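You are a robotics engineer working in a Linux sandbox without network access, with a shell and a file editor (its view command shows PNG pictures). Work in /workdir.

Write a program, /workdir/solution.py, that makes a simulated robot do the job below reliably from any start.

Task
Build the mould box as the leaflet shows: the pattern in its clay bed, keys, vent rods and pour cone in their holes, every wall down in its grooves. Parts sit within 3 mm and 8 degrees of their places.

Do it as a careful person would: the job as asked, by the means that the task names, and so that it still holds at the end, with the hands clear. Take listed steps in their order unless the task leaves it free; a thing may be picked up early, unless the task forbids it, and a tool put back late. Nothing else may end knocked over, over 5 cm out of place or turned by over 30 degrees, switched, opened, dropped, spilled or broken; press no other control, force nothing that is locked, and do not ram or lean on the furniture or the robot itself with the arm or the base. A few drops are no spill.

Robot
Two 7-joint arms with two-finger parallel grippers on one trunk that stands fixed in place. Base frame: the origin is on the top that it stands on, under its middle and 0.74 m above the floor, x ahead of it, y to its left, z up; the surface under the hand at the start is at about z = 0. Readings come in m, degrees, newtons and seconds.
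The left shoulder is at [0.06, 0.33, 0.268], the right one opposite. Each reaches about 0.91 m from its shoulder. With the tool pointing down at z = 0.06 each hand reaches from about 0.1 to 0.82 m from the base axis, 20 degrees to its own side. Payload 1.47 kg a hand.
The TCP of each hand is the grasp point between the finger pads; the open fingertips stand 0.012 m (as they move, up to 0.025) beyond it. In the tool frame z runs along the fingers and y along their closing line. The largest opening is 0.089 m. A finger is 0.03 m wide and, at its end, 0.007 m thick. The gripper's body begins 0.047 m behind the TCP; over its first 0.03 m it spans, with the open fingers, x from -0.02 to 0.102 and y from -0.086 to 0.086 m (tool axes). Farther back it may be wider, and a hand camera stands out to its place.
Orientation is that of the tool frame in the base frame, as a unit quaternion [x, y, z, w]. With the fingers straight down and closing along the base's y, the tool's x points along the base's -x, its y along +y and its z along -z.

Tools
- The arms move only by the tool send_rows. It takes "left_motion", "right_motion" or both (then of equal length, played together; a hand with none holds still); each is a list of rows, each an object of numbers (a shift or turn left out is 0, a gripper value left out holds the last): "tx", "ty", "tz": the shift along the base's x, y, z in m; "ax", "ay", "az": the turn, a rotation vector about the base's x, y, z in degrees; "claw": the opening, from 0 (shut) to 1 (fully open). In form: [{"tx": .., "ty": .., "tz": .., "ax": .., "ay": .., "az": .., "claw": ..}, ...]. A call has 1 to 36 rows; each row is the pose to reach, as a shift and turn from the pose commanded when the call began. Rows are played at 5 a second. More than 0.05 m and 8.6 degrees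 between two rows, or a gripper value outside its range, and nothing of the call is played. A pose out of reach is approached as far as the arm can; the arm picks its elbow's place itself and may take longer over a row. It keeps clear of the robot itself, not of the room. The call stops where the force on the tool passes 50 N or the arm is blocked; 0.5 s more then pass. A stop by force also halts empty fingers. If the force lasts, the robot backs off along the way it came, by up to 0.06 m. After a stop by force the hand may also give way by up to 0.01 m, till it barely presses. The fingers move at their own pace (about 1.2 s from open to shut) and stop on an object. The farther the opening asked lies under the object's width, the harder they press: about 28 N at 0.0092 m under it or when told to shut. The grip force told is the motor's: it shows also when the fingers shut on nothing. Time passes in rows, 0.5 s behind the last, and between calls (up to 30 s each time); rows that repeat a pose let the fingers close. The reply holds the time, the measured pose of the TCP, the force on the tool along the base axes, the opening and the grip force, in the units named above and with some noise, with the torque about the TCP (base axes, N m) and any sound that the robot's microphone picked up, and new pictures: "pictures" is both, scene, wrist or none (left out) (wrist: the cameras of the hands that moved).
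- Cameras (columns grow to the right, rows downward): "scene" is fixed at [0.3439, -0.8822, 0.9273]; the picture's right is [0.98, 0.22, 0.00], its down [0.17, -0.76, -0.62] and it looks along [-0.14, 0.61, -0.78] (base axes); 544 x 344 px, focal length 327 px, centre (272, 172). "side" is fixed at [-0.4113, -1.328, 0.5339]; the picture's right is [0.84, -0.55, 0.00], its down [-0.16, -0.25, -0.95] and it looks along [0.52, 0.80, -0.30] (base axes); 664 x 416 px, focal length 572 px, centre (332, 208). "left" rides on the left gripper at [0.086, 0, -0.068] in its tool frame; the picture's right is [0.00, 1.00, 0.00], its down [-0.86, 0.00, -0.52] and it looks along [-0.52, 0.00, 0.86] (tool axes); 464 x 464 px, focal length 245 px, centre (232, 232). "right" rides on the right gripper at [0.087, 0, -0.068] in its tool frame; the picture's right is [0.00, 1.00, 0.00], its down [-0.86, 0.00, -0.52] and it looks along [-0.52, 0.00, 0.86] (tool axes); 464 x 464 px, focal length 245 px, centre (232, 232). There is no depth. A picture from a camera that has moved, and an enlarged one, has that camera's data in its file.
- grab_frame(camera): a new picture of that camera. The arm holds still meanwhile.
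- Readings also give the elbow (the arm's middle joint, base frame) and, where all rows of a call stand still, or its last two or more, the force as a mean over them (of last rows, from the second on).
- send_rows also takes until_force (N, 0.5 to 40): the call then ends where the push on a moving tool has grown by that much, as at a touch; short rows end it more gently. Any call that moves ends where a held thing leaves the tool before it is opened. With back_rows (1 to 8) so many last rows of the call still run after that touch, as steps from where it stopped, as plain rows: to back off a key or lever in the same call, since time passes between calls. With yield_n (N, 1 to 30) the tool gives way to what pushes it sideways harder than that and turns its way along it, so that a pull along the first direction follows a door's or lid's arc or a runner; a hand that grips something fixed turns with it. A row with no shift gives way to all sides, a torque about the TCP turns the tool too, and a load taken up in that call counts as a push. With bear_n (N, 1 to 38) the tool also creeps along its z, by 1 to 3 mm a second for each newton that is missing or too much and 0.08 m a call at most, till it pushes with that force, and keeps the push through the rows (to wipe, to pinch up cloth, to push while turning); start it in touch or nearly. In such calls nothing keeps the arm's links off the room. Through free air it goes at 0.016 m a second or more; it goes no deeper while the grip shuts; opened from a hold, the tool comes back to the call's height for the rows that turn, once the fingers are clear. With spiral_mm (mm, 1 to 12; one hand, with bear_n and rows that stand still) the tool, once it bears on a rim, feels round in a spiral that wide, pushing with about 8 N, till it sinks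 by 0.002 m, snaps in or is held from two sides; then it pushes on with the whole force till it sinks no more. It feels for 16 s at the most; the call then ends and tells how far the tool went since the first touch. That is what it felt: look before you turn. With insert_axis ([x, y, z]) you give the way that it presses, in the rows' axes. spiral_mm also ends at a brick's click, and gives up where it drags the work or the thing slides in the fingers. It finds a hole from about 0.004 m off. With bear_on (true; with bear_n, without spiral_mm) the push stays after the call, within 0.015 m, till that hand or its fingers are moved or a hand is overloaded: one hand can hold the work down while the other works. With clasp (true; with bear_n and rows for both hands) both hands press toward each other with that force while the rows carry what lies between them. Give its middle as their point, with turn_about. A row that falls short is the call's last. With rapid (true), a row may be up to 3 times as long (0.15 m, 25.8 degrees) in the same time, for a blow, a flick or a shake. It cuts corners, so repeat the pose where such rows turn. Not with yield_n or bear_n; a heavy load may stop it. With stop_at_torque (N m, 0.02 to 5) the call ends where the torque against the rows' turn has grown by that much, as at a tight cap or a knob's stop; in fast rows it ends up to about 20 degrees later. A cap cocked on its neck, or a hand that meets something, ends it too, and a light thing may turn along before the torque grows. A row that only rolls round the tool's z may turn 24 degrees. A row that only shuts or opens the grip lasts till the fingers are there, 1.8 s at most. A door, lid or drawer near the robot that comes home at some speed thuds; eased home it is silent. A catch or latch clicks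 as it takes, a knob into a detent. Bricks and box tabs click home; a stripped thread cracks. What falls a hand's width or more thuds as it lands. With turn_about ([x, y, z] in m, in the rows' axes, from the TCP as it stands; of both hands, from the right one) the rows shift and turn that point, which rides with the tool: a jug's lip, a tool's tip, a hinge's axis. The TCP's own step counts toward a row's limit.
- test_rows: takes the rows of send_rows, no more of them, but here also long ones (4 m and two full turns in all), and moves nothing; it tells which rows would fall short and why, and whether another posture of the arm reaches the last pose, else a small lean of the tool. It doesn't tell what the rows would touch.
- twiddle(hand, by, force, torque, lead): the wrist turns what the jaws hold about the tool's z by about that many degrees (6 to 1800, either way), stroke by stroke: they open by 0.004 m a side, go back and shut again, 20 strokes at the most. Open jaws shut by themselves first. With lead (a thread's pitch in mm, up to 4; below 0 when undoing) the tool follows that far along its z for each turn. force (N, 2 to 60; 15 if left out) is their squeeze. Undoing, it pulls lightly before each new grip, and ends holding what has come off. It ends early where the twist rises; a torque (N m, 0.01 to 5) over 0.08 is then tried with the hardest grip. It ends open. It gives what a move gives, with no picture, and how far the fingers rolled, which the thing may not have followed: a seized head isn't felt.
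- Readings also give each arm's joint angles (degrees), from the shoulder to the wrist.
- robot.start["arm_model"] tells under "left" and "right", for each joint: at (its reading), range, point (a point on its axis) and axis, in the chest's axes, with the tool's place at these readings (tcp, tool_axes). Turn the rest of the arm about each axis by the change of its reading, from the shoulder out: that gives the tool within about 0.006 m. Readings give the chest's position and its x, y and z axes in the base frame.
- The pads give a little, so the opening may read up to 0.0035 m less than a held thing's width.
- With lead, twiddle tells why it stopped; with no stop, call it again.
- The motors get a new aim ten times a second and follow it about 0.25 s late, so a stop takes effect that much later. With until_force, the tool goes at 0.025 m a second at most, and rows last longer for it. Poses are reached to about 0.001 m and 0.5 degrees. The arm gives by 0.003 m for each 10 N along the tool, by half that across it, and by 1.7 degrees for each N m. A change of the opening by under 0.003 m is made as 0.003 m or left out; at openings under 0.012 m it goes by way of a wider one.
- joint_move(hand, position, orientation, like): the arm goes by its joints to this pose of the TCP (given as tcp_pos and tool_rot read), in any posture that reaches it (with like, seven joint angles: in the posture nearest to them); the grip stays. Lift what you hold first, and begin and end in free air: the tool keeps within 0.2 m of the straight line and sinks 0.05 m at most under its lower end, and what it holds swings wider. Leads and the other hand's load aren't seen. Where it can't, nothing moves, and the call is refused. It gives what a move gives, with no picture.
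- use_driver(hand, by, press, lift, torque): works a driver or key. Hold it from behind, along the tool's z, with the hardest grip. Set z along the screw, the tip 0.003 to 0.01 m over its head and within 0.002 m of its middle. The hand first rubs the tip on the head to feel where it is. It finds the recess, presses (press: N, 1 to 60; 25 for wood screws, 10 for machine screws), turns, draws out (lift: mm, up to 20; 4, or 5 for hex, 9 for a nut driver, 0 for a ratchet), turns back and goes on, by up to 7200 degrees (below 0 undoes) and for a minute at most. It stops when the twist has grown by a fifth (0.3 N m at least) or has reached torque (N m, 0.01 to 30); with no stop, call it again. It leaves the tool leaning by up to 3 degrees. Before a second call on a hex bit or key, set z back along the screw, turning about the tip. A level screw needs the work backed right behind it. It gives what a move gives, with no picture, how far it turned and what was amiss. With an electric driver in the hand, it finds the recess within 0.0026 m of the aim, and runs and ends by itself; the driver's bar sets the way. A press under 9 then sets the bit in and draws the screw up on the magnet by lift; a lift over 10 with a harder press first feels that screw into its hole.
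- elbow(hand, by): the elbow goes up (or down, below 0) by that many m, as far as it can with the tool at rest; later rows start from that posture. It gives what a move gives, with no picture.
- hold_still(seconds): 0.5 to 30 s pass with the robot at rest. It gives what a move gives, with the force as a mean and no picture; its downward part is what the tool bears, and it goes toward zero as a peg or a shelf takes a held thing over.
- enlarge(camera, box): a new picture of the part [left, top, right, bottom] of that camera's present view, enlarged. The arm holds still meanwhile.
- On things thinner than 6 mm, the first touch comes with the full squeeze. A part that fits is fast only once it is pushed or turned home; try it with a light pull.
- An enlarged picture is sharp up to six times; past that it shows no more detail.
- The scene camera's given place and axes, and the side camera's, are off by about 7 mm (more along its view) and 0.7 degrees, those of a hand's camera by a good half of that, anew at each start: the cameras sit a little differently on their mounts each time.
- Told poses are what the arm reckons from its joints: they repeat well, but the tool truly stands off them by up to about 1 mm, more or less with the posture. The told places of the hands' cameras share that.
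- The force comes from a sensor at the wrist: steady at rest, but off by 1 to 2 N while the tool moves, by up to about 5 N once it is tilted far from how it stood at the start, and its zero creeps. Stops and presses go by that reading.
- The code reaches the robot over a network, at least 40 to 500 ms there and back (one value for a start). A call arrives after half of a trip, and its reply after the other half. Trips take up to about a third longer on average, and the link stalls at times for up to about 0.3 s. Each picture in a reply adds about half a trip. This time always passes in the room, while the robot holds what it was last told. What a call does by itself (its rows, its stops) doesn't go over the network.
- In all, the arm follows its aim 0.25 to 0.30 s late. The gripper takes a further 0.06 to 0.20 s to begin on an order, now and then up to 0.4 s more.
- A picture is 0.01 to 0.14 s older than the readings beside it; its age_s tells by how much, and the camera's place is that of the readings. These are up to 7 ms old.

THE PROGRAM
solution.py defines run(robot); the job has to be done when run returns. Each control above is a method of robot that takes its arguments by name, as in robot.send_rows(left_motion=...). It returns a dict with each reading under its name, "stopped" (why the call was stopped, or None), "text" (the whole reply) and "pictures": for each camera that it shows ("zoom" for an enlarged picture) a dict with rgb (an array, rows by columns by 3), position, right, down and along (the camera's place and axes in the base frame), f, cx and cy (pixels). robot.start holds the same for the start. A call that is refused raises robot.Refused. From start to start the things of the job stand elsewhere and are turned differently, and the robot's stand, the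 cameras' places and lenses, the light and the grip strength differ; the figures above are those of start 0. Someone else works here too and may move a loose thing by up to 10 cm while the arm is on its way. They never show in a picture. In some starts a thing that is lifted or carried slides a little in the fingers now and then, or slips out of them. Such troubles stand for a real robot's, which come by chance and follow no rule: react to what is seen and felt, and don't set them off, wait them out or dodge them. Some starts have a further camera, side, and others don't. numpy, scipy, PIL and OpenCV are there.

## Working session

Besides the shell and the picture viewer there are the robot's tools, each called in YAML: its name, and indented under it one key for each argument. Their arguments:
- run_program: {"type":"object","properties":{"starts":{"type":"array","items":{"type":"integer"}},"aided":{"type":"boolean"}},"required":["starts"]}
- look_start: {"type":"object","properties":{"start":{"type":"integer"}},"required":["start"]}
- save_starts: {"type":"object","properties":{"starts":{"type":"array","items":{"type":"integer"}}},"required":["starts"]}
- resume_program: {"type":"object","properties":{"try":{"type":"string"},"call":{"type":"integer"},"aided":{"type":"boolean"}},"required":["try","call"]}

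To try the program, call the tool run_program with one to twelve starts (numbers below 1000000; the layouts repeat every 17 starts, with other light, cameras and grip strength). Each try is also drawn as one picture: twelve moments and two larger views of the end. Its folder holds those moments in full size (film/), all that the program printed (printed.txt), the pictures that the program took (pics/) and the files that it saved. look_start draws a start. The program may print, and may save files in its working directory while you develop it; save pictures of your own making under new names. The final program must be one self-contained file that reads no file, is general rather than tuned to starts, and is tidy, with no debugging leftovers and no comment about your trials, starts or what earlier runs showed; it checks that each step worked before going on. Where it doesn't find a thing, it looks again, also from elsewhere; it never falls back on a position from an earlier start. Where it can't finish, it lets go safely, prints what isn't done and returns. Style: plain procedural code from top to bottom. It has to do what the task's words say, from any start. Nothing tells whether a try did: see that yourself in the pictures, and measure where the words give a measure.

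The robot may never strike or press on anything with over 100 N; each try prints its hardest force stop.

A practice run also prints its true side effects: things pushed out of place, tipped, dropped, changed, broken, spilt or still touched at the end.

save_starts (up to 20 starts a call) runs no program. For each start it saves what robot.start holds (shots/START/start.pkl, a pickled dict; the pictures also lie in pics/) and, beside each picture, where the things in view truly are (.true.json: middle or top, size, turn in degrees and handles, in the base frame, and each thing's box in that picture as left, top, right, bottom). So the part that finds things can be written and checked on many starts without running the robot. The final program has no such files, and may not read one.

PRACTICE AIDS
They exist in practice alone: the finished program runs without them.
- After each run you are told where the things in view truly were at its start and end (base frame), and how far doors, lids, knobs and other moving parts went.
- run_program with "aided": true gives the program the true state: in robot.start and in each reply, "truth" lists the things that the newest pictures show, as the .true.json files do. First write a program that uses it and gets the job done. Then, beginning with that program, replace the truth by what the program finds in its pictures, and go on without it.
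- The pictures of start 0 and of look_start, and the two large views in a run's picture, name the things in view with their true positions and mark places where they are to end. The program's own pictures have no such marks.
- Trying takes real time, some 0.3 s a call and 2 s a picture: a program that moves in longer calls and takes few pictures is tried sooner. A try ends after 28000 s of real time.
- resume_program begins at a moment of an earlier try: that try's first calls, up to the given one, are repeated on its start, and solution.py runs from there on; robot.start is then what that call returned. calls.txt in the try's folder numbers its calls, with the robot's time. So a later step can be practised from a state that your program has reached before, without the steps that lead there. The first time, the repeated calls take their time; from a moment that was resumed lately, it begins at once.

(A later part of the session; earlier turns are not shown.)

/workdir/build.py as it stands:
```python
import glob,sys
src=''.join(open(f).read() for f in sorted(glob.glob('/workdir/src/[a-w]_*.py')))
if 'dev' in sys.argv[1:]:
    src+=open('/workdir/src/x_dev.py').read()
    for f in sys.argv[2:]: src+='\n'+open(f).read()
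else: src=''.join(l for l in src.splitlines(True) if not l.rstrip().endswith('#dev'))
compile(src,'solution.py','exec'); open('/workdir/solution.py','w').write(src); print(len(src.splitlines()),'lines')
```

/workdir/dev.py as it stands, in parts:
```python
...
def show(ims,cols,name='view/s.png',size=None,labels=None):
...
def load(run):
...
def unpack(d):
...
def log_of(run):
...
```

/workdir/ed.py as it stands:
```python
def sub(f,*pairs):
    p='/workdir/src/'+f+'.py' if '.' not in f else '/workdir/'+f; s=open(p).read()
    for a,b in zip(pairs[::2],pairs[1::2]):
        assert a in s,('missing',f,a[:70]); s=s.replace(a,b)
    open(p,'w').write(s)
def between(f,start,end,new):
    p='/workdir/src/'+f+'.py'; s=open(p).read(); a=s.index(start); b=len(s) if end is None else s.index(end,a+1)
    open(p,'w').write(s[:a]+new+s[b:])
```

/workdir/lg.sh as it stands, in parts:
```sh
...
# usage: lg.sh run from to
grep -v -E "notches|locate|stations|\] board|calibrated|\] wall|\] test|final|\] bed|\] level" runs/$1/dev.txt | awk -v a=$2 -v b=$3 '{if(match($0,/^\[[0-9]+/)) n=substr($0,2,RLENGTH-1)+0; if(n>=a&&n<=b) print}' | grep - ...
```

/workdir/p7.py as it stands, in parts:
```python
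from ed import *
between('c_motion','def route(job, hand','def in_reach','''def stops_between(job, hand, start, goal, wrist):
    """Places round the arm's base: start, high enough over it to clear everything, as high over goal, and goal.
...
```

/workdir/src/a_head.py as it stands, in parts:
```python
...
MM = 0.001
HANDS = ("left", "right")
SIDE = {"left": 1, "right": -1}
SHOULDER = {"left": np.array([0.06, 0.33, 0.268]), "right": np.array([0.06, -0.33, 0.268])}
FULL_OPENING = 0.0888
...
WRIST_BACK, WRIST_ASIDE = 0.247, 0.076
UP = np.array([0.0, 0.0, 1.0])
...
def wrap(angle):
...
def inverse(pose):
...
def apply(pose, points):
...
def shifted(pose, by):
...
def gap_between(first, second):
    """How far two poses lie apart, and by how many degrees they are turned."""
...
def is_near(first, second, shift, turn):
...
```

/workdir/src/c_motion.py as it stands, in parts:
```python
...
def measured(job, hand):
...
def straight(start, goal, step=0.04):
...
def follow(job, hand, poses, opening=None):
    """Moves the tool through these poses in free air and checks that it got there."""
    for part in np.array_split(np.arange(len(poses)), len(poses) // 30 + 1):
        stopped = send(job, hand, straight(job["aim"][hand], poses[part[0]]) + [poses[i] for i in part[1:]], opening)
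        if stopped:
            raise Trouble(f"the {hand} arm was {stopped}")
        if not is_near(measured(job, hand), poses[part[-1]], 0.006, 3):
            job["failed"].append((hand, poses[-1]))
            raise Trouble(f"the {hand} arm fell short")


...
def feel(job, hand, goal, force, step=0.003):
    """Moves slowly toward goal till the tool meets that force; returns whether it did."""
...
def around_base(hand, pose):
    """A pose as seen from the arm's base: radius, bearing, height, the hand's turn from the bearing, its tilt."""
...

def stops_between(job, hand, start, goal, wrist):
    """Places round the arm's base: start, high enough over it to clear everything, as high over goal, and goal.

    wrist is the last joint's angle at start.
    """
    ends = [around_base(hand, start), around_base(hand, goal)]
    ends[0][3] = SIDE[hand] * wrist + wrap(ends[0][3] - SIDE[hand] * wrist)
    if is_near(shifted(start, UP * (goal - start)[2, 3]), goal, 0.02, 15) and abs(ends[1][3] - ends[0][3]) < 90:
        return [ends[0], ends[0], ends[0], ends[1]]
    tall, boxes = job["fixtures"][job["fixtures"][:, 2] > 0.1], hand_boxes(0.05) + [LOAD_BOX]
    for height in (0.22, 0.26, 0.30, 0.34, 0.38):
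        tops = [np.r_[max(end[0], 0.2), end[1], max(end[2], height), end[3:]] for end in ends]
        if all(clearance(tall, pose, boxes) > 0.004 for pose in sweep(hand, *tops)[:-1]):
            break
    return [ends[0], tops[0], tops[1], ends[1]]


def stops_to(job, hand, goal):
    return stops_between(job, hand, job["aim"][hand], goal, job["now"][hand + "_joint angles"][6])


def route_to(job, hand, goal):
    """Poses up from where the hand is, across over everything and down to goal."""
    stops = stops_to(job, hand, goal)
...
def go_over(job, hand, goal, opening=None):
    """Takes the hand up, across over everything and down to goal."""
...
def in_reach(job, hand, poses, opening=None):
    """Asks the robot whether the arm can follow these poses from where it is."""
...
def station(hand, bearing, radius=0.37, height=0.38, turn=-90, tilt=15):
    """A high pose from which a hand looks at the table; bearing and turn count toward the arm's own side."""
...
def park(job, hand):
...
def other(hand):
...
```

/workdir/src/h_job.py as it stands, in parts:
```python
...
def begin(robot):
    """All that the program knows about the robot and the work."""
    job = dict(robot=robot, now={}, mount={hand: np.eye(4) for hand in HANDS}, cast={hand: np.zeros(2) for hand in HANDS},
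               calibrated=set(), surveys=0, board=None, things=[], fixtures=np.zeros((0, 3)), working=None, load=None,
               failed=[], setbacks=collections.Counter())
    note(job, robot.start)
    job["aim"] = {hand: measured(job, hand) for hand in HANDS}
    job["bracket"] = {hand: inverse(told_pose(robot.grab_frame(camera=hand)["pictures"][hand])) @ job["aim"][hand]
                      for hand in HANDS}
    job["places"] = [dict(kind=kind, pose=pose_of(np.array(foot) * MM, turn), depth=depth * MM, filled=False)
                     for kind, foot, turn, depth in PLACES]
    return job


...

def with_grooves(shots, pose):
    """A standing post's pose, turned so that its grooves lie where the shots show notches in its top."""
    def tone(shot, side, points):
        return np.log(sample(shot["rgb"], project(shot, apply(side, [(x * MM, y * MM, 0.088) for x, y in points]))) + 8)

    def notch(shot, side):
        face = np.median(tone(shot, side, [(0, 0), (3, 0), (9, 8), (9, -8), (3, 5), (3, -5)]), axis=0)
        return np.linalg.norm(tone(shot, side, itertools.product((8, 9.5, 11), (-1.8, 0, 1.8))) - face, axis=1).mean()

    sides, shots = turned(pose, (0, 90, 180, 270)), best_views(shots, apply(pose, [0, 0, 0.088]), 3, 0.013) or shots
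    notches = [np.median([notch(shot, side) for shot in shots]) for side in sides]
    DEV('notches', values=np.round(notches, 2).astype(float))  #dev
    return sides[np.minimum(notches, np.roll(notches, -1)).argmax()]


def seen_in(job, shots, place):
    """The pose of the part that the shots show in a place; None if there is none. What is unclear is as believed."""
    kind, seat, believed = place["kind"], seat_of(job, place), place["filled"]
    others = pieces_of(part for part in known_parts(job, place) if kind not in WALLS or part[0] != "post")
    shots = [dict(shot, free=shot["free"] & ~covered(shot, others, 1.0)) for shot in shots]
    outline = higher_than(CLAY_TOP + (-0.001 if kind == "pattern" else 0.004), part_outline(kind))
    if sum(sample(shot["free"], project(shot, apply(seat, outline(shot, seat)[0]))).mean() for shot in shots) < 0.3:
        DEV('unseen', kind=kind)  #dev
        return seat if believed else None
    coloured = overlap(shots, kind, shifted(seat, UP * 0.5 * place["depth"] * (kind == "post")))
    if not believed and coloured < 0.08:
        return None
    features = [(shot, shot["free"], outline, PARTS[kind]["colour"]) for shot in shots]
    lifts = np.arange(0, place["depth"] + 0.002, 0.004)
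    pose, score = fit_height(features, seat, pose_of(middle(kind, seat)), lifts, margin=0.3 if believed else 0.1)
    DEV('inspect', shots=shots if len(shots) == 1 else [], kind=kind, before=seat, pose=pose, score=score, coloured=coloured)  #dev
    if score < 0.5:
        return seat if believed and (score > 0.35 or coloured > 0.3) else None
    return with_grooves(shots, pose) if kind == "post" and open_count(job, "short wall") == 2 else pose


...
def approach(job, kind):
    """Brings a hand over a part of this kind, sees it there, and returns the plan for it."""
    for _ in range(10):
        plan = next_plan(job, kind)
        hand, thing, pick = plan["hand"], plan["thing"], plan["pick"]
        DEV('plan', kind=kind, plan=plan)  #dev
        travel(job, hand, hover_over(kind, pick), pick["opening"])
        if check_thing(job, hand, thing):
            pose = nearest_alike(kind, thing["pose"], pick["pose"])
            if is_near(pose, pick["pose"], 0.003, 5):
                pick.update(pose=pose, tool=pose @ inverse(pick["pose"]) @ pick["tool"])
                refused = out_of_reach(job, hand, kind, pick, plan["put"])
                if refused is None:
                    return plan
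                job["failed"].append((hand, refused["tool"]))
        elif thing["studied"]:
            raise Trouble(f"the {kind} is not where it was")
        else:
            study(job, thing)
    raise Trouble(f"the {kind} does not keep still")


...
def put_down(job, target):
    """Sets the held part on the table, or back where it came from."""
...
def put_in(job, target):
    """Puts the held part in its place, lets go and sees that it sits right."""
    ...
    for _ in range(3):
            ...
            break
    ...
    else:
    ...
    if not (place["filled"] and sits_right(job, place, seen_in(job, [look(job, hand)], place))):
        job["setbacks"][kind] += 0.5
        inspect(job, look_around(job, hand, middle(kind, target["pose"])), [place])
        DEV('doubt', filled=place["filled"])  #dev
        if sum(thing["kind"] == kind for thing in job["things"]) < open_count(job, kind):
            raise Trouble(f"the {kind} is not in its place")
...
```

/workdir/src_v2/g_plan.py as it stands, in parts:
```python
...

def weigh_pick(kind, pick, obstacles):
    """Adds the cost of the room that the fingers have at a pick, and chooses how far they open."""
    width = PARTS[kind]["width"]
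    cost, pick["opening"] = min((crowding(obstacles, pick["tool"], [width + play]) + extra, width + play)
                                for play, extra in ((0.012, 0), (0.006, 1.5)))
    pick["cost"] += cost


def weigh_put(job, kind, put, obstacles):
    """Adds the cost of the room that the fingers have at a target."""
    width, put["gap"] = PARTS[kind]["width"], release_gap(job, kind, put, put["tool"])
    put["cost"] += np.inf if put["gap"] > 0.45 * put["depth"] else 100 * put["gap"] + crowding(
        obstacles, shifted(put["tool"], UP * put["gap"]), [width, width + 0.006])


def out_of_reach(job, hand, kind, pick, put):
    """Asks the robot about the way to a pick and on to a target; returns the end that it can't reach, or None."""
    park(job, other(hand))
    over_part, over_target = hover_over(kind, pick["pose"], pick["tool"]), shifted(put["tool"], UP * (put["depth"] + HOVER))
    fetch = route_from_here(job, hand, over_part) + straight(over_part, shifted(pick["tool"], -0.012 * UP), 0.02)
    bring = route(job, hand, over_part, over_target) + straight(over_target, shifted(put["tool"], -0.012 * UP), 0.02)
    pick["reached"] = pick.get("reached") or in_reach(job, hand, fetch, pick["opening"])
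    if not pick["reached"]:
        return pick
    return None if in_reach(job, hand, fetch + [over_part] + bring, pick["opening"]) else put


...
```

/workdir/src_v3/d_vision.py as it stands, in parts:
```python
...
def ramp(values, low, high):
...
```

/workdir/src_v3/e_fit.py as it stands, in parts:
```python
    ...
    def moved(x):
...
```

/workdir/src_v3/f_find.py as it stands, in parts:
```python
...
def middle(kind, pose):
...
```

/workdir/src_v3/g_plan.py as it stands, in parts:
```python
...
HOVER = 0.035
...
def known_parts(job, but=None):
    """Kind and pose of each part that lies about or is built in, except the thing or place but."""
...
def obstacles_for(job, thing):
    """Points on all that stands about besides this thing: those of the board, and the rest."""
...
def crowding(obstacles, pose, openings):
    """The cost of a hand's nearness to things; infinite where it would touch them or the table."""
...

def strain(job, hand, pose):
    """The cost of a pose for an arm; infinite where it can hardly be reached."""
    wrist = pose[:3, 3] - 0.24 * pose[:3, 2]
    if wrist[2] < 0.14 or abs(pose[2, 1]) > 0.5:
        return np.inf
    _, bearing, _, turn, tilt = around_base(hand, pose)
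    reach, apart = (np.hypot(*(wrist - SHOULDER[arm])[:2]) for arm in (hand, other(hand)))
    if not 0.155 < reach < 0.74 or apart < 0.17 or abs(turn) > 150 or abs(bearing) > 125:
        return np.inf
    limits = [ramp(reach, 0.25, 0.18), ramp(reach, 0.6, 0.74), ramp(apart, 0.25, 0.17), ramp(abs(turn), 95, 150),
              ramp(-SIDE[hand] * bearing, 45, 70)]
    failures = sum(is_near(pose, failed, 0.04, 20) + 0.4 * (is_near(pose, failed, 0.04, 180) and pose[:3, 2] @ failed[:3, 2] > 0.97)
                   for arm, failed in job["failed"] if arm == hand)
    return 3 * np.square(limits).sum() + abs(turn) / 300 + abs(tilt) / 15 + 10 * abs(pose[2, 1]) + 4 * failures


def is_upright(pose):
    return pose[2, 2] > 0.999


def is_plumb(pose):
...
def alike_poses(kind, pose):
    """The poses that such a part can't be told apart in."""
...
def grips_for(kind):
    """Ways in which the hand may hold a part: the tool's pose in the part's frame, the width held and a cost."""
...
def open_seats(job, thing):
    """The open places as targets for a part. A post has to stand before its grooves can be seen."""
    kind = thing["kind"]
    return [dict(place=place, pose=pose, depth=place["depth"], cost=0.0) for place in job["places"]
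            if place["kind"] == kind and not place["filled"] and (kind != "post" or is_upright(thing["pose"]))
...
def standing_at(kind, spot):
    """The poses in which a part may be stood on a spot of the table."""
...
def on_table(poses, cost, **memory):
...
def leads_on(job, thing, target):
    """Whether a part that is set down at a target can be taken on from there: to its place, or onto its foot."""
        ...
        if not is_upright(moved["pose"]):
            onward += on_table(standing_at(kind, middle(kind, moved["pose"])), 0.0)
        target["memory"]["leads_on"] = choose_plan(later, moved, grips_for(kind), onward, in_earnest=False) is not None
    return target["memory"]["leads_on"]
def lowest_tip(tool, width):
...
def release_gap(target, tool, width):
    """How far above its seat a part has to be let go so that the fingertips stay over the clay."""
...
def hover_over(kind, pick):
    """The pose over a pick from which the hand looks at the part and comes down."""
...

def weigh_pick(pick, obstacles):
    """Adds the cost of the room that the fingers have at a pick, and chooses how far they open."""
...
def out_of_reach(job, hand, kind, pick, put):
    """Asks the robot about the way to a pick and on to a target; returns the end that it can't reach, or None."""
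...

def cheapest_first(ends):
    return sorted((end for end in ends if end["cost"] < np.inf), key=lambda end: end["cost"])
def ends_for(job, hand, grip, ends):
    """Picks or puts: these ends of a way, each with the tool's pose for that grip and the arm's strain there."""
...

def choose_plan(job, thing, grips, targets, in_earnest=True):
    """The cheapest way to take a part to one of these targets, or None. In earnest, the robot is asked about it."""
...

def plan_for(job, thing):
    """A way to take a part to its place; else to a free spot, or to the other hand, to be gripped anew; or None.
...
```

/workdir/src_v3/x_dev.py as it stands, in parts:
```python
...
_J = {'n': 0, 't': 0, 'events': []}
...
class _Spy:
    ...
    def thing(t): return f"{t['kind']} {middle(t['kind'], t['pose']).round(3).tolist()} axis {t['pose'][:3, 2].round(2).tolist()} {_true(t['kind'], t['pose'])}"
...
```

```bash
cd /workdir && cat > p8.py <<'EOF'
from ed import *
between('g_plan','def strain(job','def is_upright','''def strain(job, hand, pose):
    """The cost of a pose for an arm; infinite where it can hardly be reached."""
    wrist = pose[:3, 3] - WRIST_BACK * pose[:3, 2]
    if wrist[2] < 0.145 or abs(pose[2, 1]) > 0.5:
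        return np.inf
    _, bearing, _, turn, tilt = around_base(hand, pose)
    offset = (wrist - SHOULDER[hand]) @ pose[:3, :3]
    span = np.hypot(offset[2], np.hypot(*offset[:2]) - WRIST_ASIDE)
    apart = np.hypot(*(wrist - SHOULDER[other(hand)])[:2])
    if not 0.1 < span < 0.665 or apart < 0.17 or abs(turn) > 150 or abs(bearing) > 125:
        return np.inf
    limits = [1.5 * ramp(span, 0.17, 0.11), ramp(span, 0.53, 0.665), ramp(apart, 0.25, 0.17), ramp(abs(turn), 95, 150),
              ramp(-SIDE[hand] * bearing, 45, 70)]
    shunned = sum((gap_between(pose, old)[1] < 20) + 0.4 * (pose[:3, 2] @ old[:3, 2] > 0.97)
                  for arm, old in job["shunned"] if arm == hand and np.hypot(*(pose - old)[:2, 3]) < 0.04)
    return 3 * np.square(limits).sum() + abs(turn) / 300 + abs(tilt) / 15 + 10 * abs(pose[2, 1]) + 4 * shunned


''')
sub('g_plan','''            onward += on_table(standing_at(kind, middle(kind, moved["pose"])), 0.0)
        target["memory"]["leads_on"] = choose_plan(later, moved, grips_for(kind), onward, in_earnest=False) is not None''',
'''            onward += on_table(standing_at(kind, middle(kind, moved["pose"])), 0.0, leads_on=True)
        target["memory"]["leads_on"] = choose_plan(later, moved, grips_for(kind), onward) is not None''')
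between('g_plan','def weigh_pick','def cheapest_first','''def weigh_pick(kind, pick, obstacles):
    """Adds the cost of the room that the fingers have at a pick, and chooses how far they open."""
    cost, pick["opening"] = min((crowding(obstacles, pick["tool"], [opening]) + extra, opening) for opening, extra in
                                zip(np.minimum(pick["width"] + np.array([0.012, 0.006]), FULL_OPENING), (0, 1.5)))
    pick.update(cost=pick["cost"] + cost, over=hover_over(kind, pick))


def weigh_put(put, obstacles):
    """Adds the cost of the room that the fingers have at a target."""
    gap, opening = release_gap(put, put["tool"], put["width"]), put["width"] + 0.006
    cost = np.inf if gap > 0.45 * put["depth"] else crowding(obstacles, shifted(put["tool"], UP * gap), [put["width"], opening])
    put.update(cost=put["cost"] + cost + 100 * gap, opening=opening, over=shifted(put["tool"], UP * (put["depth"] + HOVER)))


def can_reach(job, hand, end):
    """Asks the robot whether the hand can come down on a pick or put, unless it has just been asked the like."""
    for arm, tool, answer in job["asked"]:
        if arm == hand and is_near(tool, end["tool"], *((0.003, 2) if answer else (0.03, 17))):
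            return answer
    park(job, other(hand))
    way = route_to(job, hand, end["over"]) + straight(end["over"], shifted(end["tool"], -0.01 * UP), 0.02)
    job["asked"].append((hand, end["tool"], in_reach(job, hand, way, end["opening"])))
    return job["asked"][-1][2]


''')
between('g_plan','def choose_plan','def plan_for','''def choose_plan(job, thing, grips, targets):
    """The cheapest way to take a part to one of these targets, or None. Only the cheapest way is looked into further."""
    kind, obstacles, enough = thing["kind"], obstacles_for(job, thing), len(job["asked"]) + 80
    sources = [dict(pose=pose, cost=0.0) for pose in alike_poses(kind, thing["pose"])]
    ways = [dict(hand=hand, grip=grip, cost=grip["cost"] + 0.4 * (hand != job["working"]),
                 picks=ends_for(job, hand, grip, sources), puts=None) for hand in HANDS for grip in grips]
    while len(job["asked"]) < enough:
        ways = [way for way in ways if way["picks"] and way["puts"] != []]
        if not ways:
            break
        way = min(ways, key=lambda way: way["cost"] + sum(ends[0]["cost"] for ends in (way["picks"], way["puts"]) if ends))
        hand, pick, put = way["hand"], way["picks"][0], way["puts"] and way["puts"][0]
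        if "over" not in pick:
            weigh_pick(kind, pick, obstacles)
        elif put is None:
            way["puts"] = ends_for(job, hand, way["grip"], targets)
        elif "over" not in put:
            weigh_put(put, obstacles)
        elif not can_reach(job, hand, pick):
            pick["cost"] = np.inf
        elif not (leads_on(job, thing, put) and can_reach(job, hand, put)):
            put["cost"] = np.inf
        else:
            return dict(hand=hand, thing=thing, pick=pick, put=put, cost=way["cost"] + pick["cost"] + put["cost"])
        way.update(picks=cheapest_first(way["picks"]), puts=way["puts"] and cheapest_first(way["puts"]))
    return None


def choose_put(job, targets):
    """The cheapest of these targets that the part in the hand can be taken to, or None."""
    load, job["asked"] = job["load"], []
    hand, obstacles = load["hand"], obstacles_for(job, None)
    puts = ends_for(job, hand, dict(pose=inverse(load["held"]), width=load["width"]), targets)[:60]
    for put in puts:
        weigh_put(put, obstacles)
    return next((put for put in cheapest_first(puts) if can_reach(job, hand, put)), None)


''')
sub('g_plan','''    kind = thing["kind"]
    pose = thing["pose"] = alike''','''    kind, job["asked"] = thing["kind"], []
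    pose = thing["pose"] = alike''')
sub('c_motion','job["failed"]','job["shunned"]','''def stops_between(job, hand, start, goal, wrist):
    """Places round the arm's base: start, high enough over it to clear everything, as high over goal, and goal.

    wrist is the last joint's angle at start.
    """
    ends = [around_base(hand, start), around_base(hand, goal)]
    ends[0][3] = SIDE[hand] * wrist + wrap(ends[0][3] - SIDE[hand] * wrist)
''','''def stops_to(job, hand, goal):
    """Places round the arm's base: where the hand is, high enough over that to clear all, as high over goal, goal."""
    start, wound = job["aim"][hand], SIDE[hand] * job["now"][hand + "_joint angles"][6]
    ends = [around_base(hand, start), around_base(hand, goal)]
    ends[0][3] = wound + wrap(ends[0][3] - wound)
''','''def stops_to(job, hand, goal):
    return stops_between(job, hand, job["aim"][hand], goal, job["now"][hand + "_joint angles"][6])


''','')
sub('h_job','job["failed"]','job["shunned"]','failed=[]','shunned=[], asked=[]','''                refused = out_of_reach(job, hand, kind, pick, plan["put"])
                if refused is None:
                    return plan
                job["shunned"].append((hand, refused["tool"]))
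''','''                if in_reach(job, hand, straight(job["aim"][hand], shifted(pick["tool"], -0.004 * UP), 0.02)):
                    return plan
                job["shunned"].append((hand, pick["tool"]))
''','''        job["setbacks"][kind] += 0.5
        put_down(job, target)
''','''        job["setbacks"][kind] += 0.5
        put_down(job, target)
        job["shunned"].append((job["working"], target["tool"]))
''','def with_grooves(shots, pose):\n    """A standing post\'s pose, turned so that its grooves lie where the shots show notches in its top."""',
'def with_grooves(shots, pose, trust=0.0):\n    """A standing post\'s pose, turned so that its grooves lie where the shots show notches in its top.\n\n    The pose as given is kept unless the notches are clearer by more than trust.\n    """',
'return sides[np.minimum(notches, np.roll(notches, -1)).argmax()]','return sides[(np.minimum(notches, np.roll(notches, -1)) + (trust, 0, 0, 0)).argmax()]',
'''    if score < 0.5:
        return seat if believed and (score > 0.35 or coloured > 0.3) else None
    return with_grooves(shots, pose) if''','''    if score < (0.5 if believed else 0.6):
        return seat if believed and (score > 0.35 or coloured > 0.3) else None
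    return with_grooves(shots, pose, 0.3 * believed) if''')
EOF
python3 p8.py && cat > exp_jm.py <<'EOF'
def _run0(robot):
    job = begin(robot); _J['job'] = job
    for hand in HANDS: park(job, hand)
    hand = 'left'
    for turn, tilt in ((0, 0), (-80, 0), (0, -20), (100, 20)):
      for z in (0.04, 0.09):
        for r in (0.21, 0.19, 0.17, 0.15, 0.12):
            pose = station(hand, 40, r, z, turn, tilt); over = shifted(pose, UP * .06)
            park(job, hand)
            t1 = in_reach(job, hand, route_to(job, hand, over) + straight(over, pose, .02))
            try:
                go_over(job, hand, over)
                t2 = in_reach(job, hand, straight(over, pose, .02))
                if t1 or t2: feel(job, hand, pose, 5)
                res = 'ok' if t1 or t2 else 'no'
            except Trouble as e: res = str(e)[:50]; t2 = None
            wrist = pose[:3, 3] - WRIST_BACK * pose[:3, 2]; offset = (wrist - SHOULDER[hand]) @ pose[:3, :3]
            print(turn, tilt, z, r, 'span %.3f' % np.hypot(offset[2], np.hypot(*offset[:2]) - WRIST_ASIDE), t1, t2, res, np.round(job["now"][hand + "_joint angles"]).astype(int).tolist(), 'err %.1f' % (gap_between(measured(job, hand), pose)[0] / MM))
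            if not (t1 or t2): break
EOF
python3 build.py dev exp_jm.py
```

```text
2005 lines
```

run_program:
  starts: [0]

```text
start 0: the program ran to its end; ended at 518 s after 283 calls; force stops 0; side effects: none; picture: runs/021_start0/film.png
truly, at the start (base frame, m): moulding board middle [0.277, -0.216, 0.026], turned -41.0 degrees; small bottle pattern middle [0.39, -0.444, 0.028], turned -174.0 degrees; mould key middle [0.451, -0.451, 0.015], turned -174.0 degrees; mould key middle [0.395, -0.602, 0.015], turned -19.0 degrees; mould key middle [0.02, -0.433, 0.015], turned -48.0 degrees; mould key middle [0.167, -0.527, 0.015], turned 87.0 degrees; vent rod middle [0.296, -0.41, 0.036], turned -90.0 degrees; vent rod middle [0.296, -0.455, 0.036], turned -90.0 degrees; pour cone middle [0.131, -0.439, 0.029], turned 47.0 degrees; corner post middle [0.37, 0.265, 0.044], turned 113.0 degrees; corner post middle [0.397, 0.171, 0.044], turned -152.0 degrees; corner post middle [0.461, 0.138, 0.044], turned 91.0 degrees; corner post middle [0.387, 0.077, 0.044], turned 9.0 degrees; short box wall middle [0.113, 0.085, 0.042], turned -113.0 degrees; short box wall middle [0.148, 0.07, 0.042], turned -113.0 degrees; long box wall middle [0.183, 0.055, 0.042], turned -113.0 degrees
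truly, at the end (base frame, m): moulding board middle [0.277, -0.216, 0.026], turned -41.0 degrees; small bottle pattern middle [0.39, -0.444, 0.028], turned -174.0 degrees; mould key middle [0.451, -0.451, 0.015], turned -174.0 degrees; mould key middle [0.395, -0.602, 0.015], turned -19.0 degrees; mould key middle [0.02, -0.433, 0.015], turned -48.0 degrees; mould key middle [0.167, -0.527, 0.015], turned 87.0 degrees; vent rod middle [0.296, -0.41, 0.036], turned -90.0 degrees; vent rod middle [0.296, -0.455, 0.036], turned -90.0 degrees; pour cone middle [0.131, -0.439, 0.029], turned 47.0 degrees; corner post middle [0.37, 0.265, 0.044], turned 113.0 degrees; corner post middle [0.397, 0.171, 0.044], turned -152.0 degrees; corner post middle [0.461, 0.138, 0.044], turned 91.0 degrees; corner post middle [0.387, 0.077, 0.044], turned 9.0 degrees; short box wall middle [0.113, 0.085, 0.042], turned -113.0 degrees; short box wall middle [0.148, 0.07, 0.042], turned -113.0 degrees; long box wall middle [0.183, 0.055, 0.042], turned -113.0 degrees
rr 0.4
0 0 0.09 0.17 span 0.117 True True ok [-7, -78, -49, 181, -49, 77, 34] err 0.4
0 0 0.09 0.15 span 0.101 True True ok [7, -113, -64, 181, -64, 112, 48] err 0.6
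0 0 0.09 0.12 span 0.082 False None the left arm fell short [-39, -89, 0, 179, -1, 90, 1] err 66.9
-80 0 0.04 0.21 span 0.135 True True ok [-38, -30, -4, 181, -4, 29, -77] err 0.3
-80 0 0.04 0.19 span 0.116 True True ok [5, -68, -73, 179, -72, 68, -37] err 0.4
-80 0 0.04 0.17 span 0.096 True True ok [5, -115, -91, 181, -90, 115, -34] err 1.8
-80 0 0.04 0.15 span 0.076 False None the left arm fell short [-6, -89, -45, 181, -44, 88, -45] err 68.7
-80 0 0.09 0.21 span 0.151 True True ok [-38, -45, -4, 178, -4, 48, -78] err 0.5
-80 0 0.09 0.19 span 0.133 True True ok [-39, -53, -2, 181, -2, 52, -78] err 0.8
-80 0 0.09 0.17 span 0.117 True True ok [-7, -78, -49, 181, -49, 77, -47] err 0.1
-80 0 0.09 0.15 span 0.101 False False no [-41, -79, 0, 178, 0, 80, -81] err 59.4
0 -20 0.04 0.21 span 0.225 True True ok [-40, -11, 0, 164, 0, 48, 0] err 0.4
0 -20 0.04 0.19 span 0.205 True True ok [-40, -15, 0, 167, 0, 48, 0] err 0.5
0 -20 0.04 0.17 span 0.186 True True ok [-40, -20, 0, 171, 0, 49, 0] err 0.3
0 -20 0.04 0.15 span 0.166 True True ok [-40, -25, 0, 175, 0, 50, 0] err 0.2
0 -20 0.04 0.12 span 0.136 True True ok [-40, -34, 0, 180, 0, 54, 0] err 0.3
0 -20 0.09 0.21 span 0.237 True True ok [-40, -21, 0, 161, 0, 60, 0] err 0.5
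0 -20 0.09 0.19 span 0.218 True True ok [-40, -26, 0, 165, 0, 61, 0] err 0.3
0 -20 0.09 0.17 span 0.200 True True ok [-40, -32, 1, 168, 0, 63, 0] err 0.3
0 -20 0.09 0.15 span 0.182 True True ok [-40, -38, 0, 172, 0, 66, 0] err 0.6
0 -20 0.09 0.12 span 0.155 True True ok [-40, -48, 0, 177, 0, 71, 0] err 0.3
100 20 0.04 0.21 span 0.166 True True ok [-34, -21, 8, 174, -25, 38, 135] err 0.4
100 20 0.04 0.19 span 0.147 True True ok [-32, -27, 9, 178, -22, 40, 134] err 0.4
100 20 0.04 0.17 span 0.129 True True ok [-23, -32, 0, 181, -26, 44, 138] err 0.2
100 20 0.04 0.15 span 0.112 False False no [-21, -58, 8, 181, -11, 69, 127] err 60.3
100 20 0.09 0.21 span 0.177 True True ok [-29, -34, 6, 172, -19, 53, 128] err 0.3
100 20 0.09 0.19 span 0.161 True True ok [-27, -41, 6, 176, -16, 56, 128] err 0.2
100 20 0.09 0.17 span 0.145 True True ok [-25, -48, 8, 179, -14, 60, 128] err 0.3
100 20 0.09 0.15 span 0.130 True True ok [-12, -56, -6, 181, -23, 68, 137] err 0.5
100 20 0.09 0.12 span 0.110 False None the left arm fell short [-20, -69, 8, 173, -9, 86, 123] err 77.2
calls 283 t 518 cpu 2 {}
```

```bash
cd /workdir && sed -i 's/if not 0.1 < span < 0.665/if not 0.107 < span < 0.665/' src/g_plan.py && sed -n 40,80p dev.py; grep -E "plan (cone|rod)|study (cone|rod)|DROPPED (cone|rod)|trouble.*(cone|rod)" runs/019_start*/dev.txt | grep -v "'rod: dropped\|'cone: dropped" | grep -E "RELAY|study|trouble" | sed -E 's/runs.019_start//; s/.dev.txt//; s/ cpu [0-9]+//; s/, /,/g' | cut -c1-165 | head -70
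```

```text
        if v: job['cast'][h][:]=np.median(np.vstack(v),0)
def draw(shot,pose,outline,colour,reach=0.001,k=2,crop=None,gain=1.3):
    im=cv2.resize(np.clip(shot['rgb']*gain,0,255).astype(np.uint8),None,fx=k,fy=k,interpolation=cv2.INTER_CUBIC)
    pts,n=outline; uv=project(shot,apply(pose,pts))
    off,w=trace(shot,uv,n,max(2,reach/pixel_size(shot,pose[:3,3])),colour,np.ones_like(shot['free']))
    for p,ww in zip(uv,w):
        cv2.circle(im,tuple(np.int32(((p+.5)*k-.5)*16)),10,(255,255,0) if ww>.25 else (255,0,255),-1,cv2.LINE_AA,4)
    if crop:
        c=((uv.min(0)+uv.max(0))/2*k).astype(int); r=int(np.ptp(uv,axis=0).max()*k*crop/2)+4
        im=cv2.getRectSubPix(im,(2*r,2*r),tuple(map(float,c)))
    return im
def compare(kind,pose,truth):
    best=None
    for t in truth:
        if NAME.get(t['name'])==kind:
            k,T=true_pose(t); d=(middle(k,pose)-middle(k,T))*1000
            a=np.degrees(np.arccos(np.clip(pose[:3,2]@T[:3,2],-1,1)))
            y=heading(pose[:3,0])-t['yaw']; y=(y+45)%90-45 if kind=='post' else (y+90)%180-90 if kind in WALLS else 0
            if best is None or np.linalg.norm(d)<best[0]: best=(np.linalg.norm(d),d.round(1).tolist(),round(float(a),1),round(float(y),1))
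    return best[1:] if best else None
def unpack(d):
    s=dict(d,maps={},counts=True); s['rgb']=cv2.imdecode(d['jpg'],1).astype(np.float32); n=s['rgb'].shape[0]
    s['free']=np.unpackbits(d['freep'])[:n*s['rgb'].shape[1]].reshape(n,-1)>0; return s
def log_of(run):
    if not run.startswith('runs'): run=f'runs/{run}'
    return pickle.load(open(run+'/log.pkl','rb'))

def draw_features(F,pose,k=2,gain=1.3):
    s=F[0][0]; im=cv2.resize(np.clip(s['rgb']*gain,0,255).astype(np.uint8),None,fx=k,fy=k,interpolation=cv2.INTER_CUBIC)
    for shot,usable,outline,colour in F:
        m=match_edges(shot,pose,outline(shot,pose),colour,.001,usable)
        if m:
            for p,ww,e in zip(project(shot,apply(pose,m['points'])),m['weights'],misfit(m,pose)):
                cv2.circle(im,tuple(np.int32(((p+.5)*k-.5)*16)),12,(255,0,255) if ww<.25 else (255,255,0) if abs(e)<.0005 else (0,255,255),-1,cv2.LINE_AA,4)
    return im
61:[465 t780] study rod ['rod [0.397,-0.366,0.003] axis [-0.99,-0.12,0.0] true-est [0.4,0.1,0.0] tilt 90']
61:[472 t780] plan rod right cost 23.5 [0.31,-7.76,0.03,44.77,-0.0] -> [0.57,63.35,0.03,-3.35,-0.0] RELAY w 11+12
61:[500 t836] study rod ['rod [0.331,0.208,0.004] axis [-0.5,-0.86,-0.01] true-est [0.6,-0.3,-0.6] tilt 90']
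63:[456 t730] study rod ['rod [0.299,-0.249,0.003] axis [-0.82,0.58,0.0] true-est [0.4,-0.8,-0.0] tilt 90']
63:[457 t730] plan rod right cost 22.3 [0.25,18.7,0.03,-53.97,-0.0] -> [0.38,19.86,0.03,0.0,-0.0] RELAY w 6+12
63:[483 t770] study rod ['rod [0.421,-0.199,0.003] axis [-0.95,-0.32,0.0] true-est [0.3,-1.1,0.0] tilt 90']
63:[491 t786] trouble {'text': 'rod: the fingers missed the rod'}
63:[569 t912] study rod ['rod [0.421,-0.199,0.003] axis [-0.93,-0.36,0.0] true-est [0.4,-0.2,0.0] tilt 90']
63:[572 t912] plan rod right cost 5.4 [0.38,19.99,0.02,-88.87,0.0] -> [0.38,41.76,0.02,18.24,0.0] RELAY w 60+12
63:[580 t929] trouble {'text': 'rod: the right arm was stopped in row 16 (right hand): the held thing left the tool; the commanded pose is now the measured one'}
63:[652 t1052] trouble {'text': "cone: the right arm was stopped in row 18 (right hand): the arm was blocked (arm near the robot's body); the commanded pose is now t
65:[412 t600] study rod ['rod [0.364,-0.112,0.003] axis [-0.2,0.98,0.0] true-est [0.3,0.2,0.0] tilt 90']
65:[422 t621] trouble {'text': 'rod: the left arm was stopped in row 3 (left hand): the held thing left the tool; the commanded pose is now the measured one'}
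65:[500 t734] study rod ['rod [0.366,-0.111,0.002] axis [-0.22,0.98,0.01] true-est [-0.4,0.2,0.8] tilt 90']
65:[541 t794] trouble {'text': 'cone: the right arm was stopped in row 11 (right hand): the held thing left the tool; the commanded pose is now the measured one'}
65:[619 t895] study cone ['cone [0.35,-0.117,0.011] axis [0.21,0.96,0.17] true-est [-0.1,-0.4,0.2] tilt 79']
65:[620 t895] plan cone right cost 3.2 [0.36,36.3,0.02,-33.64,-0.0] -> [0.5,36.17,0.02,8.83,-0.0] RELAY w 60+12
65:[628 t911] trouble {'text': 'cone: the right arm was stopped in row 11 (right hand): the held thing left the tool; the commanded pose is now the measured one'}
65:[705 t1007] study cone ['cone [0.494,0.098,0.011] axis [-0.99,0.03,0.17] true-est [0.2,0.1,0.2] tilt 79']
65:[708 t1007] plan cone left cost 6.1 [0.49,-28.5,0.02,101.94,0.0] -> [0.54,-42.59,0.02,-2.41,0.0] RELAY w 60+12
65:[713 t1016] trouble {'text': 'cone: the fingers met something beside the cone'}
65:[790 t1117] study cone ['cone [0.494,0.098,0.011] axis [-0.99,0.02,0.17] true-est [0.2,-0.1,0.2] tilt 79']
65:[792 t1124] plan cone right cost 5.9 [0.61,44.62,0.02,29.03,0.0] -> [0.49,36.07,0.02,8.93,-0.0] RELAY w 60+12
65:[794 t1132] trouble {'text': 'cone: the right arm fell short'}
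67:[262 t401] trouble {'text': 'rod: the right arm was stopped in row 4 (right hand): the held thing left the tool; the commanded pose is now the measured one'}
68:[331 t518] study cone ['cone [0.277,-0.383,0.025] axis [0.3,0.87,-0.4] true-est [-1.1,0.0,-0.4] tilt 114']
68:[331 t518] trouble {'text': 'cone: there is no way to grip the cone'}
68:[410 t640] study cone ['cone [0.277,-0.383,0.026] axis [0.3,0.86,-0.4] true-est [-1.1,-0.1,-0.6] tilt 114']
68:[410 t640] trouble {'text': 'cone: there is no way to grip the cone'}
68:[489 t757] study cone ['cone [0.277,-0.383,0.026] axis [0.3,0.86,-0.4] true-est [-1.0,0.3,-0.6] tilt 114']
68:[489 t757] trouble {'text': 'cone: there is no way to grip the cone'}
```

```bash
cd /workdir && cat > t21.py <<'EOF'
from dev import *
np.set_printoptions(linewidth=200,suppress=True,precision=2)
for run in sorted(glob.glob('runs/01[35789]*')):
    try: L=log_of(run)
    except Exception: continue
    for i,l in enumerate(L):
        if l['tag']=='gripped':
            ps=[x for x in L[:i] if x['tag']=='plan']
            if not ps: continue
            p=ps[-1]; k=p['kind']; h=l['hand']
            if k in sys.argv[1:] and not is_plumb(p['pick']['pose']) and h==p['hand']:
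                m=measured(l,h); w=l['now'][h+'_gripper_width']
                nxt=[x for x in L[i+1:] if x['tag'] in('trouble','held','put','down','plan')][:3]
                print(run[5:],l['n'],k,'tilt %.0f'%around_base(h,m)[4],'w %.1f'%(w*1e3),'tip z planned %.1f got %.1f'%(lowest_tip(p['pick']['tool'],p['pick']['width'])*1e3,lowest_tip(m,p['pick']['width'])*1e3),'F',l['now'][h+'_ft_force'],[x['tag'][:4]+(':'+x['text'][-70:-40] if x['tag']=='trouble' else '') for x in nxt])
EOF
python3 t21.py rod cone key
```

```text
Traceback (most recent call last):
  File "/workdir/t21.py", line 14, in <module>
    print(run[5:],l['n'],k,'tilt %.0f'%around_base(h,m)[4],'w %.1f'%(w*1e3),'tip z planned %.1f got %.1f'%(lowest_tip(p['pick']['tool'],p['pick']['width'])*1e3,lowest_tip(m,p['pick']['width'])*1e3),'F',l['now'][h+'_ft_force'],[x['tag'][:4]+(':'+x['text'][-70:-40] if x['tag']=='trouble' else '') for x in nxt])
                                                                                                                                        ~~~~~~~~~^^^^^^^^^
KeyError: 'width'
```

```bash
cd /workdir && sed -i "s/p\['pick'\]\['width'\]/PARTS[k]['width']/g" t21.py && python3 t21.py rod cone key | cut -c1-190
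```

```text
013_start1 146 key tilt 0 w 14.8 tip z planned 1.4 got 0.9 F [-0.2, -0.1, 0.1] ['held', 'down', 'plan']
013_start1 176 key tilt -0 w 14.8 tip z planned 1.4 got 0.9 F [0.0, -0.1, 0.1] ['held', 'down', 'plan']
013_start1 203 key tilt 0 w 14.8 tip z planned 1.4 got 1.1 F [0.1, -0.6, 0.2] ['held', 'down', 'plan']
013_start1 230 key tilt 0 w 14.8 tip z planned 1.4 got 1.6 F [0.2, -0.4, 0.7] ['held', 'down', 'plan']
013_start1 257 key tilt 0 w 14.8 tip z planned 1.4 got 1.2 F [0.5, -0.5, 0.5] ['held', 'down', 'plan']
013_start1 284 key tilt 0 w 14.8 tip z planned 1.4 got 1.2 F [0.8, -0.4, 0.2] ['held', 'down', 'plan']
013_start1 311 key tilt -0 w 14.8 tip z planned 1.4 got 1.3 F [0.4, -0.3, 0.1] ['held', 'down', 'plan']
013_start1 338 key tilt 0 w 14.8 tip z planned 1.4 got 1.1 F [0.7, -0.4, 0.3] ['held', 'down', 'plan']
013_start1 365 key tilt 0 w 14.8 tip z planned 1.4 got 1.8 F [0.5, -0.2, 0.3] ['held', 'down', 'plan']
013_start1 392 key tilt 0 w 14.4 tip z planned 1.4 got 1.0 F [0.4, -0.4, 0.5] ['held', 'down', 'plan']
013_start1 419 key tilt -0 w 14.8 tip z planned 1.4 got 1.1 F [0.6, -0.3, 0.1] ['held', 'down', 'plan']
013_start1 446 key tilt 0 w 14.8 tip z planned 1.4 got 1.6 F [0.7, -0.7, 0.2] ['held', 'down', 'plan']
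013_start1 473 key tilt 0 w 14.8 tip z planned 1.4 got 1.1 F [0.4, -0.7, -0.1] ['held', 'down', 'plan']
013_start1 500 key tilt -0 w 14.8 tip z planned 1.4 got 1.1 F [0.5, -0.8, 0.2] ['held', 'down', 'plan']
013_start1 527 key tilt -0 w 14.8 tip z planned 1.4 got 1.5 F [0.7, -0.8, 0.6] ['held', 'down', 'plan']
013_start1 554 key tilt 0 w 14.8 tip z planned 1.4 got 1.6 F [0.3, -0.9, 0.3] ['held', 'down', 'plan']
015_start35 138 key tilt 0 w 14.9 tip z planned 1.4 got 1.7 F [-0.1, -0.2, -0.2] ['held', 'down', 'plan']
015_start35 174 key tilt -35 w 14.9 tip z planned 0.8 got 1.0 F [-0.1, 0.4, 0.7] ['held', 'down', 'plan']
015_start36 180 key tilt 0 w 14.8 tip z planned 1.4 got 1.6 F [0.1, -0.6, 0.2] ['held', 'down', 'plan']
015_start36 221 key tilt -35 w 14.8 tip z planned 0.8 got 1.1 F [0.4, -0.2, 0.8] ['held', 'down', 'plan']
015_start44 263 key tilt 0 w 14.8 tip z planned 1.4 got 1.5 F [-0.7, -0.1, -0.6] ['held', 'down', 'plan']
015_start44 294 key tilt -35 w 14.8 tip z planned 0.8 got 0.0 F [-0.9, 0.0, -0.1] ['held', 'down', 'plan']
017_start48 122 key tilt 55 w 14.8 tip z planned 0.8 got 0.7 F [0.2, 0.3, 0.0] ['held', 'down', 'plan']
017_start50 168 key tilt 0 w 14.9 tip z planned 1.4 got 1.4 F [0.1, -0.3, 0.3] ['held', 'down', 'plan']
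017_start50 197 key tilt -35 w 14.9 tip z planned 0.8 got 0.6 F [0.1, 0.1, -0.6] ['held', 'down', 'plan']
019_start57 488 key tilt -35 w 14.8 tip z planned 0.8 got 1.0 F [-0.3, -0.3, 0.1] ['held', 'down', 'plan']
019_start61 352 key tilt -35 w 14.7 tip z planned 0.8 got 0.8 F [-0.2, -0.2, 0.1] ['held', 'down', 'plan']
019_start61 478 rod tilt -0 w 7.3 tip z planned 0.7 got 0.8 F [0.9, -6.8, -0.2] ['held', 'down', 'plan']
019_start61 524 rod tilt 45 w 5.6 tip z planned 1.0 got 1.3 F [0.4, -0.1, -0.3] ['held', 'put', 'plan']
019_start63 237 key tilt 0 w 28.8 tip z planned 1.2 got 1.2 F [-0.8, 0.3, 0.1] ['held', 'down', 'plan']
019_start63 267 key tilt 35 w 14.7 tip z planned -1.8 got -0.7 F [0.4, 0.1, 0.7] ['held', 'down', 'plan']
019_start63 296 key tilt -35 w 14.7 tip z planned 0.8 got 0.9 F [0.8, 0.0, 0.7] ['held', 'down', 'plan']
019_start63 463 rod tilt -0 w 6.0 tip z planned 0.5 got 0.7 F [0.5, 0.6, 0.6] ['held', 'down', 'plan']
019_start63 490 rod tilt 35 w 0.0 tip z planned 1.0 got 4.0 F [0.6, -0.3, 7.7] ['trou:', 'plan', 'trou:e held thing left the tool; th']
019_start63 578 rod tilt 0 w 60.0 tip z planned -3.3 got -3.2 F [0.8, -0.2, 0.6] ['trou:e held thing left the tool; th', 'plan', "trou:arm near the robot's body); th"]
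019_start65 181 key tilt -0 w 14.8 tip z planned 1.4 got 1.5 F [-0.2, 0.1, 0.8] ['held', 'down', 'plan']
019_start65 210 key tilt 55 w 14.8 tip z planned 0.8 got 0.9 F [-0.5, 0.6, 0.2] ['held', 'down', 'plan']
019_start65 252 key tilt -35 w 14.8 tip z planned 0.8 got 0.7 F [-0.3, 0.1, -0.2] ['held', 'down', 'plan']
019_start65 421 rod tilt 35 w 5.0 tip z planned 1.0 got 2.2 F [-0.6, 1.5, 5.2] ['trou:e held thing left the tool; th', 'plan', 'held']
019_start65 507 rod tilt 46 w 5.8 tip z planned -0.5 got -0.1 F [-0.4, 1.0, -0.2] ['held', 'put', 'plan']
019_start65 626 cone tilt -0 w 60.1 tip z planned -2.6 got -2.1 F [0.1, 0.4, 0.4] ['trou:e held thing left the tool; th', 'plan', 'trou:cone: t']
```

```bash
cd /workdir && cat > t22.py <<'EOF'
from dev import *
import dev
np.set_printoptions(linewidth=200,suppress=True,precision=3)
dev.can_reach=lambda *a: True
def state(run,n):
    L=log_of(run); l=[l for l in L if l['tag']=='study' and l['n']==n][0]
    fx=[x for x in L if x['tag']=='survey' and x['n']<=n][-1]['fixtures'].astype(float)
    job=dict(l['state'],fixtures=fx,shunned=[],asked=[],working='left'); job['things']=[dict(t) for t in job['things']]; return job
if __name__=='__main__':
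  for run,n in (('019_start65',619),('019_start68',331)):
    job=state(run,n); thing=[t for t in job['things'] if t['kind']=='cone'][0]; kind='cone'
    thing['pose']=alike_poses(kind,thing['pose'])[0]; ob=obstacles_for(job,thing)
    for g in grips_for(kind):
        for pose in alike_poses(kind,thing['pose']):
            tool=pose@g['pose']
            if tool[2,2]<-.5:
                print(n,'tilt to part %.0f'%np.degrees(np.arccos(-g['pose'][2,2])),around_base('right',tool).round(2),'strain',[round(strain(job,h,tool),1) for h in HANDS],'tip %.1f'%(lowest_tip(tool,g['width'])*1e3),'crowd %.1f'%crowding(ob,tool,[g['width']+.006]))
EOF
python3 t22.py
```

```text
619 tilt to part 35 [   0.38   39.02    0.02 -141.37   45.2 ] strain [np.float64(3.6), np.float64(5.6)] tip -10.5 crowd inf
619 tilt to part 35 [  0.38  39.02   0.02  38.63 -45.2 ] strain [np.float64(5.3), np.float64(3.1)] tip -10.5 crowd inf
619 tilt to part 35 [   0.39   39.8     0.03 -142.15   45.2 ] strain [np.float64(3.6), np.float64(5.7)] tip -2.1 crowd inf
619 tilt to part 35 [  0.39  39.8    0.03  37.85 -45.2 ] strain [np.float64(5.2), np.float64(3.1)] tip -2.1 crowd inf
619 tilt to part 45 [   0.38   38.84    0.03 -141.19   35.2 ] strain [np.float64(3.0), np.float64(4.9)] tip 3.5 crowd inf
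619 tilt to part 35 [   0.38   39.15    0.03 -141.5    45.2 ] strain [np.float64(3.6), np.float64(5.6)] tip 1.3 crowd inf
619 tilt to part 25 [   0.38   39.4     0.03 -141.75   55.2 ] strain [np.float64(4.3), np.float64(6.3)] tip -0.4 crowd inf
619 tilt to part 25 [  0.38  39.4    0.03  38.25 -55.2 ] strain [np.float64(5.9), np.float64(3.8)] tip -0.4 crowd inf
619 tilt to part 35 [  0.38  39.15   0.03  38.5  -45.2 ] strain [np.float64(5.3), np.float64(3.1)] tip 1.3 crowd inf
619 tilt to part 45 [  0.38  38.84   0.03  38.81 -35.2 ] strain [np.float64(4.7), np.float64(2.5)] tip 3.5 crowd inf
619 tilt to part 80 [   0.37   38.23    0.03 -140.58    0.2 ] strain [np.float64(0.7), np.float64(2.5)] tip 5.0 crowd inf
619 tilt to part 80 [ 0.37 38.23  0.03 39.42 -0.2 ] strain [np.float64(2.4), np.float64(0.1)] tip 5.0 crowd inf
619 tilt to part 135 [   0.36   36.04    0.02 -138.39  -54.8 ] strain [np.float64(6.5), np.float64(6.0)] tip -5.7 crowd inf
619 tilt to part 125 [   0.36   36.21    0.03 -138.56  -44.8 ] strain [np.float64(4.8), np.float64(5.3)] tip -2.9 crowd inf
619 tilt to part 125 [ 0.36 36.21  0.03 41.44 44.8 ] strain [np.float64(6.7), np.float64(3.1)] tip -2.9 crowd inf
619 tilt to part 135 [ 0.36 36.04  0.02 41.61 54.8 ] strain [np.float64(8.4), np.float64(3.8)] tip -5.7 crowd inf
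331 tilt to part 80 [   0.23   -7.16    0.03 -102.01   33.6 ] strain [np.float64(5.5), np.float64(2.6)] tip 1.4 crowd inf
331 tilt to part 80 [  0.23  -7.16   0.03  77.99 -33.6 ] strain [np.float64(8.1), np.float64(2.5)] tip 1.4 crowd inf
331 tilt to part 135 [  0.22 -12.8    0.04 -96.37 -21.4 ] strain [inf, np.float64(2.1)] tip 7.1 crowd inf
331 tilt to part 125 [  0.22 -11.86   0.04 -97.31 -11.4 ] strain [inf, np.float64(2.0)] tip 11.2 crowd inf
331 tilt to part 125 [  0.22 -11.86   0.04  82.69  11.4 ] strain [inf, np.float64(1.9)] tip 11.2 crowd inf
331 tilt to part 135 [  0.22 -12.8    0.04  83.63  21.4 ] strain [inf, np.float64(2.1)] tip 7.1 crowd inf
```

```bash
cd /workdir && cat > t23.py <<'EOF'
from t22 import *
for run,n in (('019_start65',619),('019_start65',705),('019_start68',331)):
    job=state(run,n); thing=[t for t in job['things'] if t['kind']=='cone'][0]; kind='cone'
    thing['pose']=alike_poses(kind,thing['pose'])[0]; c=middle(kind,thing['pose'])
    print(n,c,[ (k,middle(k,p)) for k,p in known_parts(job,thing) if np.linalg.norm(middle(k,p)-c)<.1])
    f=job['fixtures']; near=f[np.linalg.norm((f-c)[:,:2],axis=1)<.04]; print('  fixtures near',len(near),near.min(0) if len(near) else '',near.max(0) if len(near) else '', 'board-frame',apply(inverse(job['board']),c))
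EOF
python3 t23.py; python3 - <<'EOF'
import sys; sys.path.insert(0,'/workdir')
import os; os.chdir('/workdir')
from dev import *
ims=[]
for run,n in (('019_start65',619),('019_start65',705),('019_start68',331)):
    L=log_of(run); l=[l for l in L if l['tag']=='study' and l['n']==n][0]
    ims+= [unpack(s)['rgb']*1.2 for s in l['shots'][:2]]
show(ims,6,size=260)
EOF
```

```text
619 [ 0.35  -0.117  0.011] []
  fixtures near 0   board-frame [0.095 0.118 0.011]
705 [0.494 0.098 0.011] [('post', array([0.49 , 0.138, 0.044]))]
  fixtures near 0   board-frame [-0.124  0.255  0.011]
331 [ 0.277 -0.383  0.025] []
  fixtures near 287 [ 0.24  -0.42   0.006] [ 0.315 -0.378  0.021] board-frame [ 0.108 -0.127  0.025]
```

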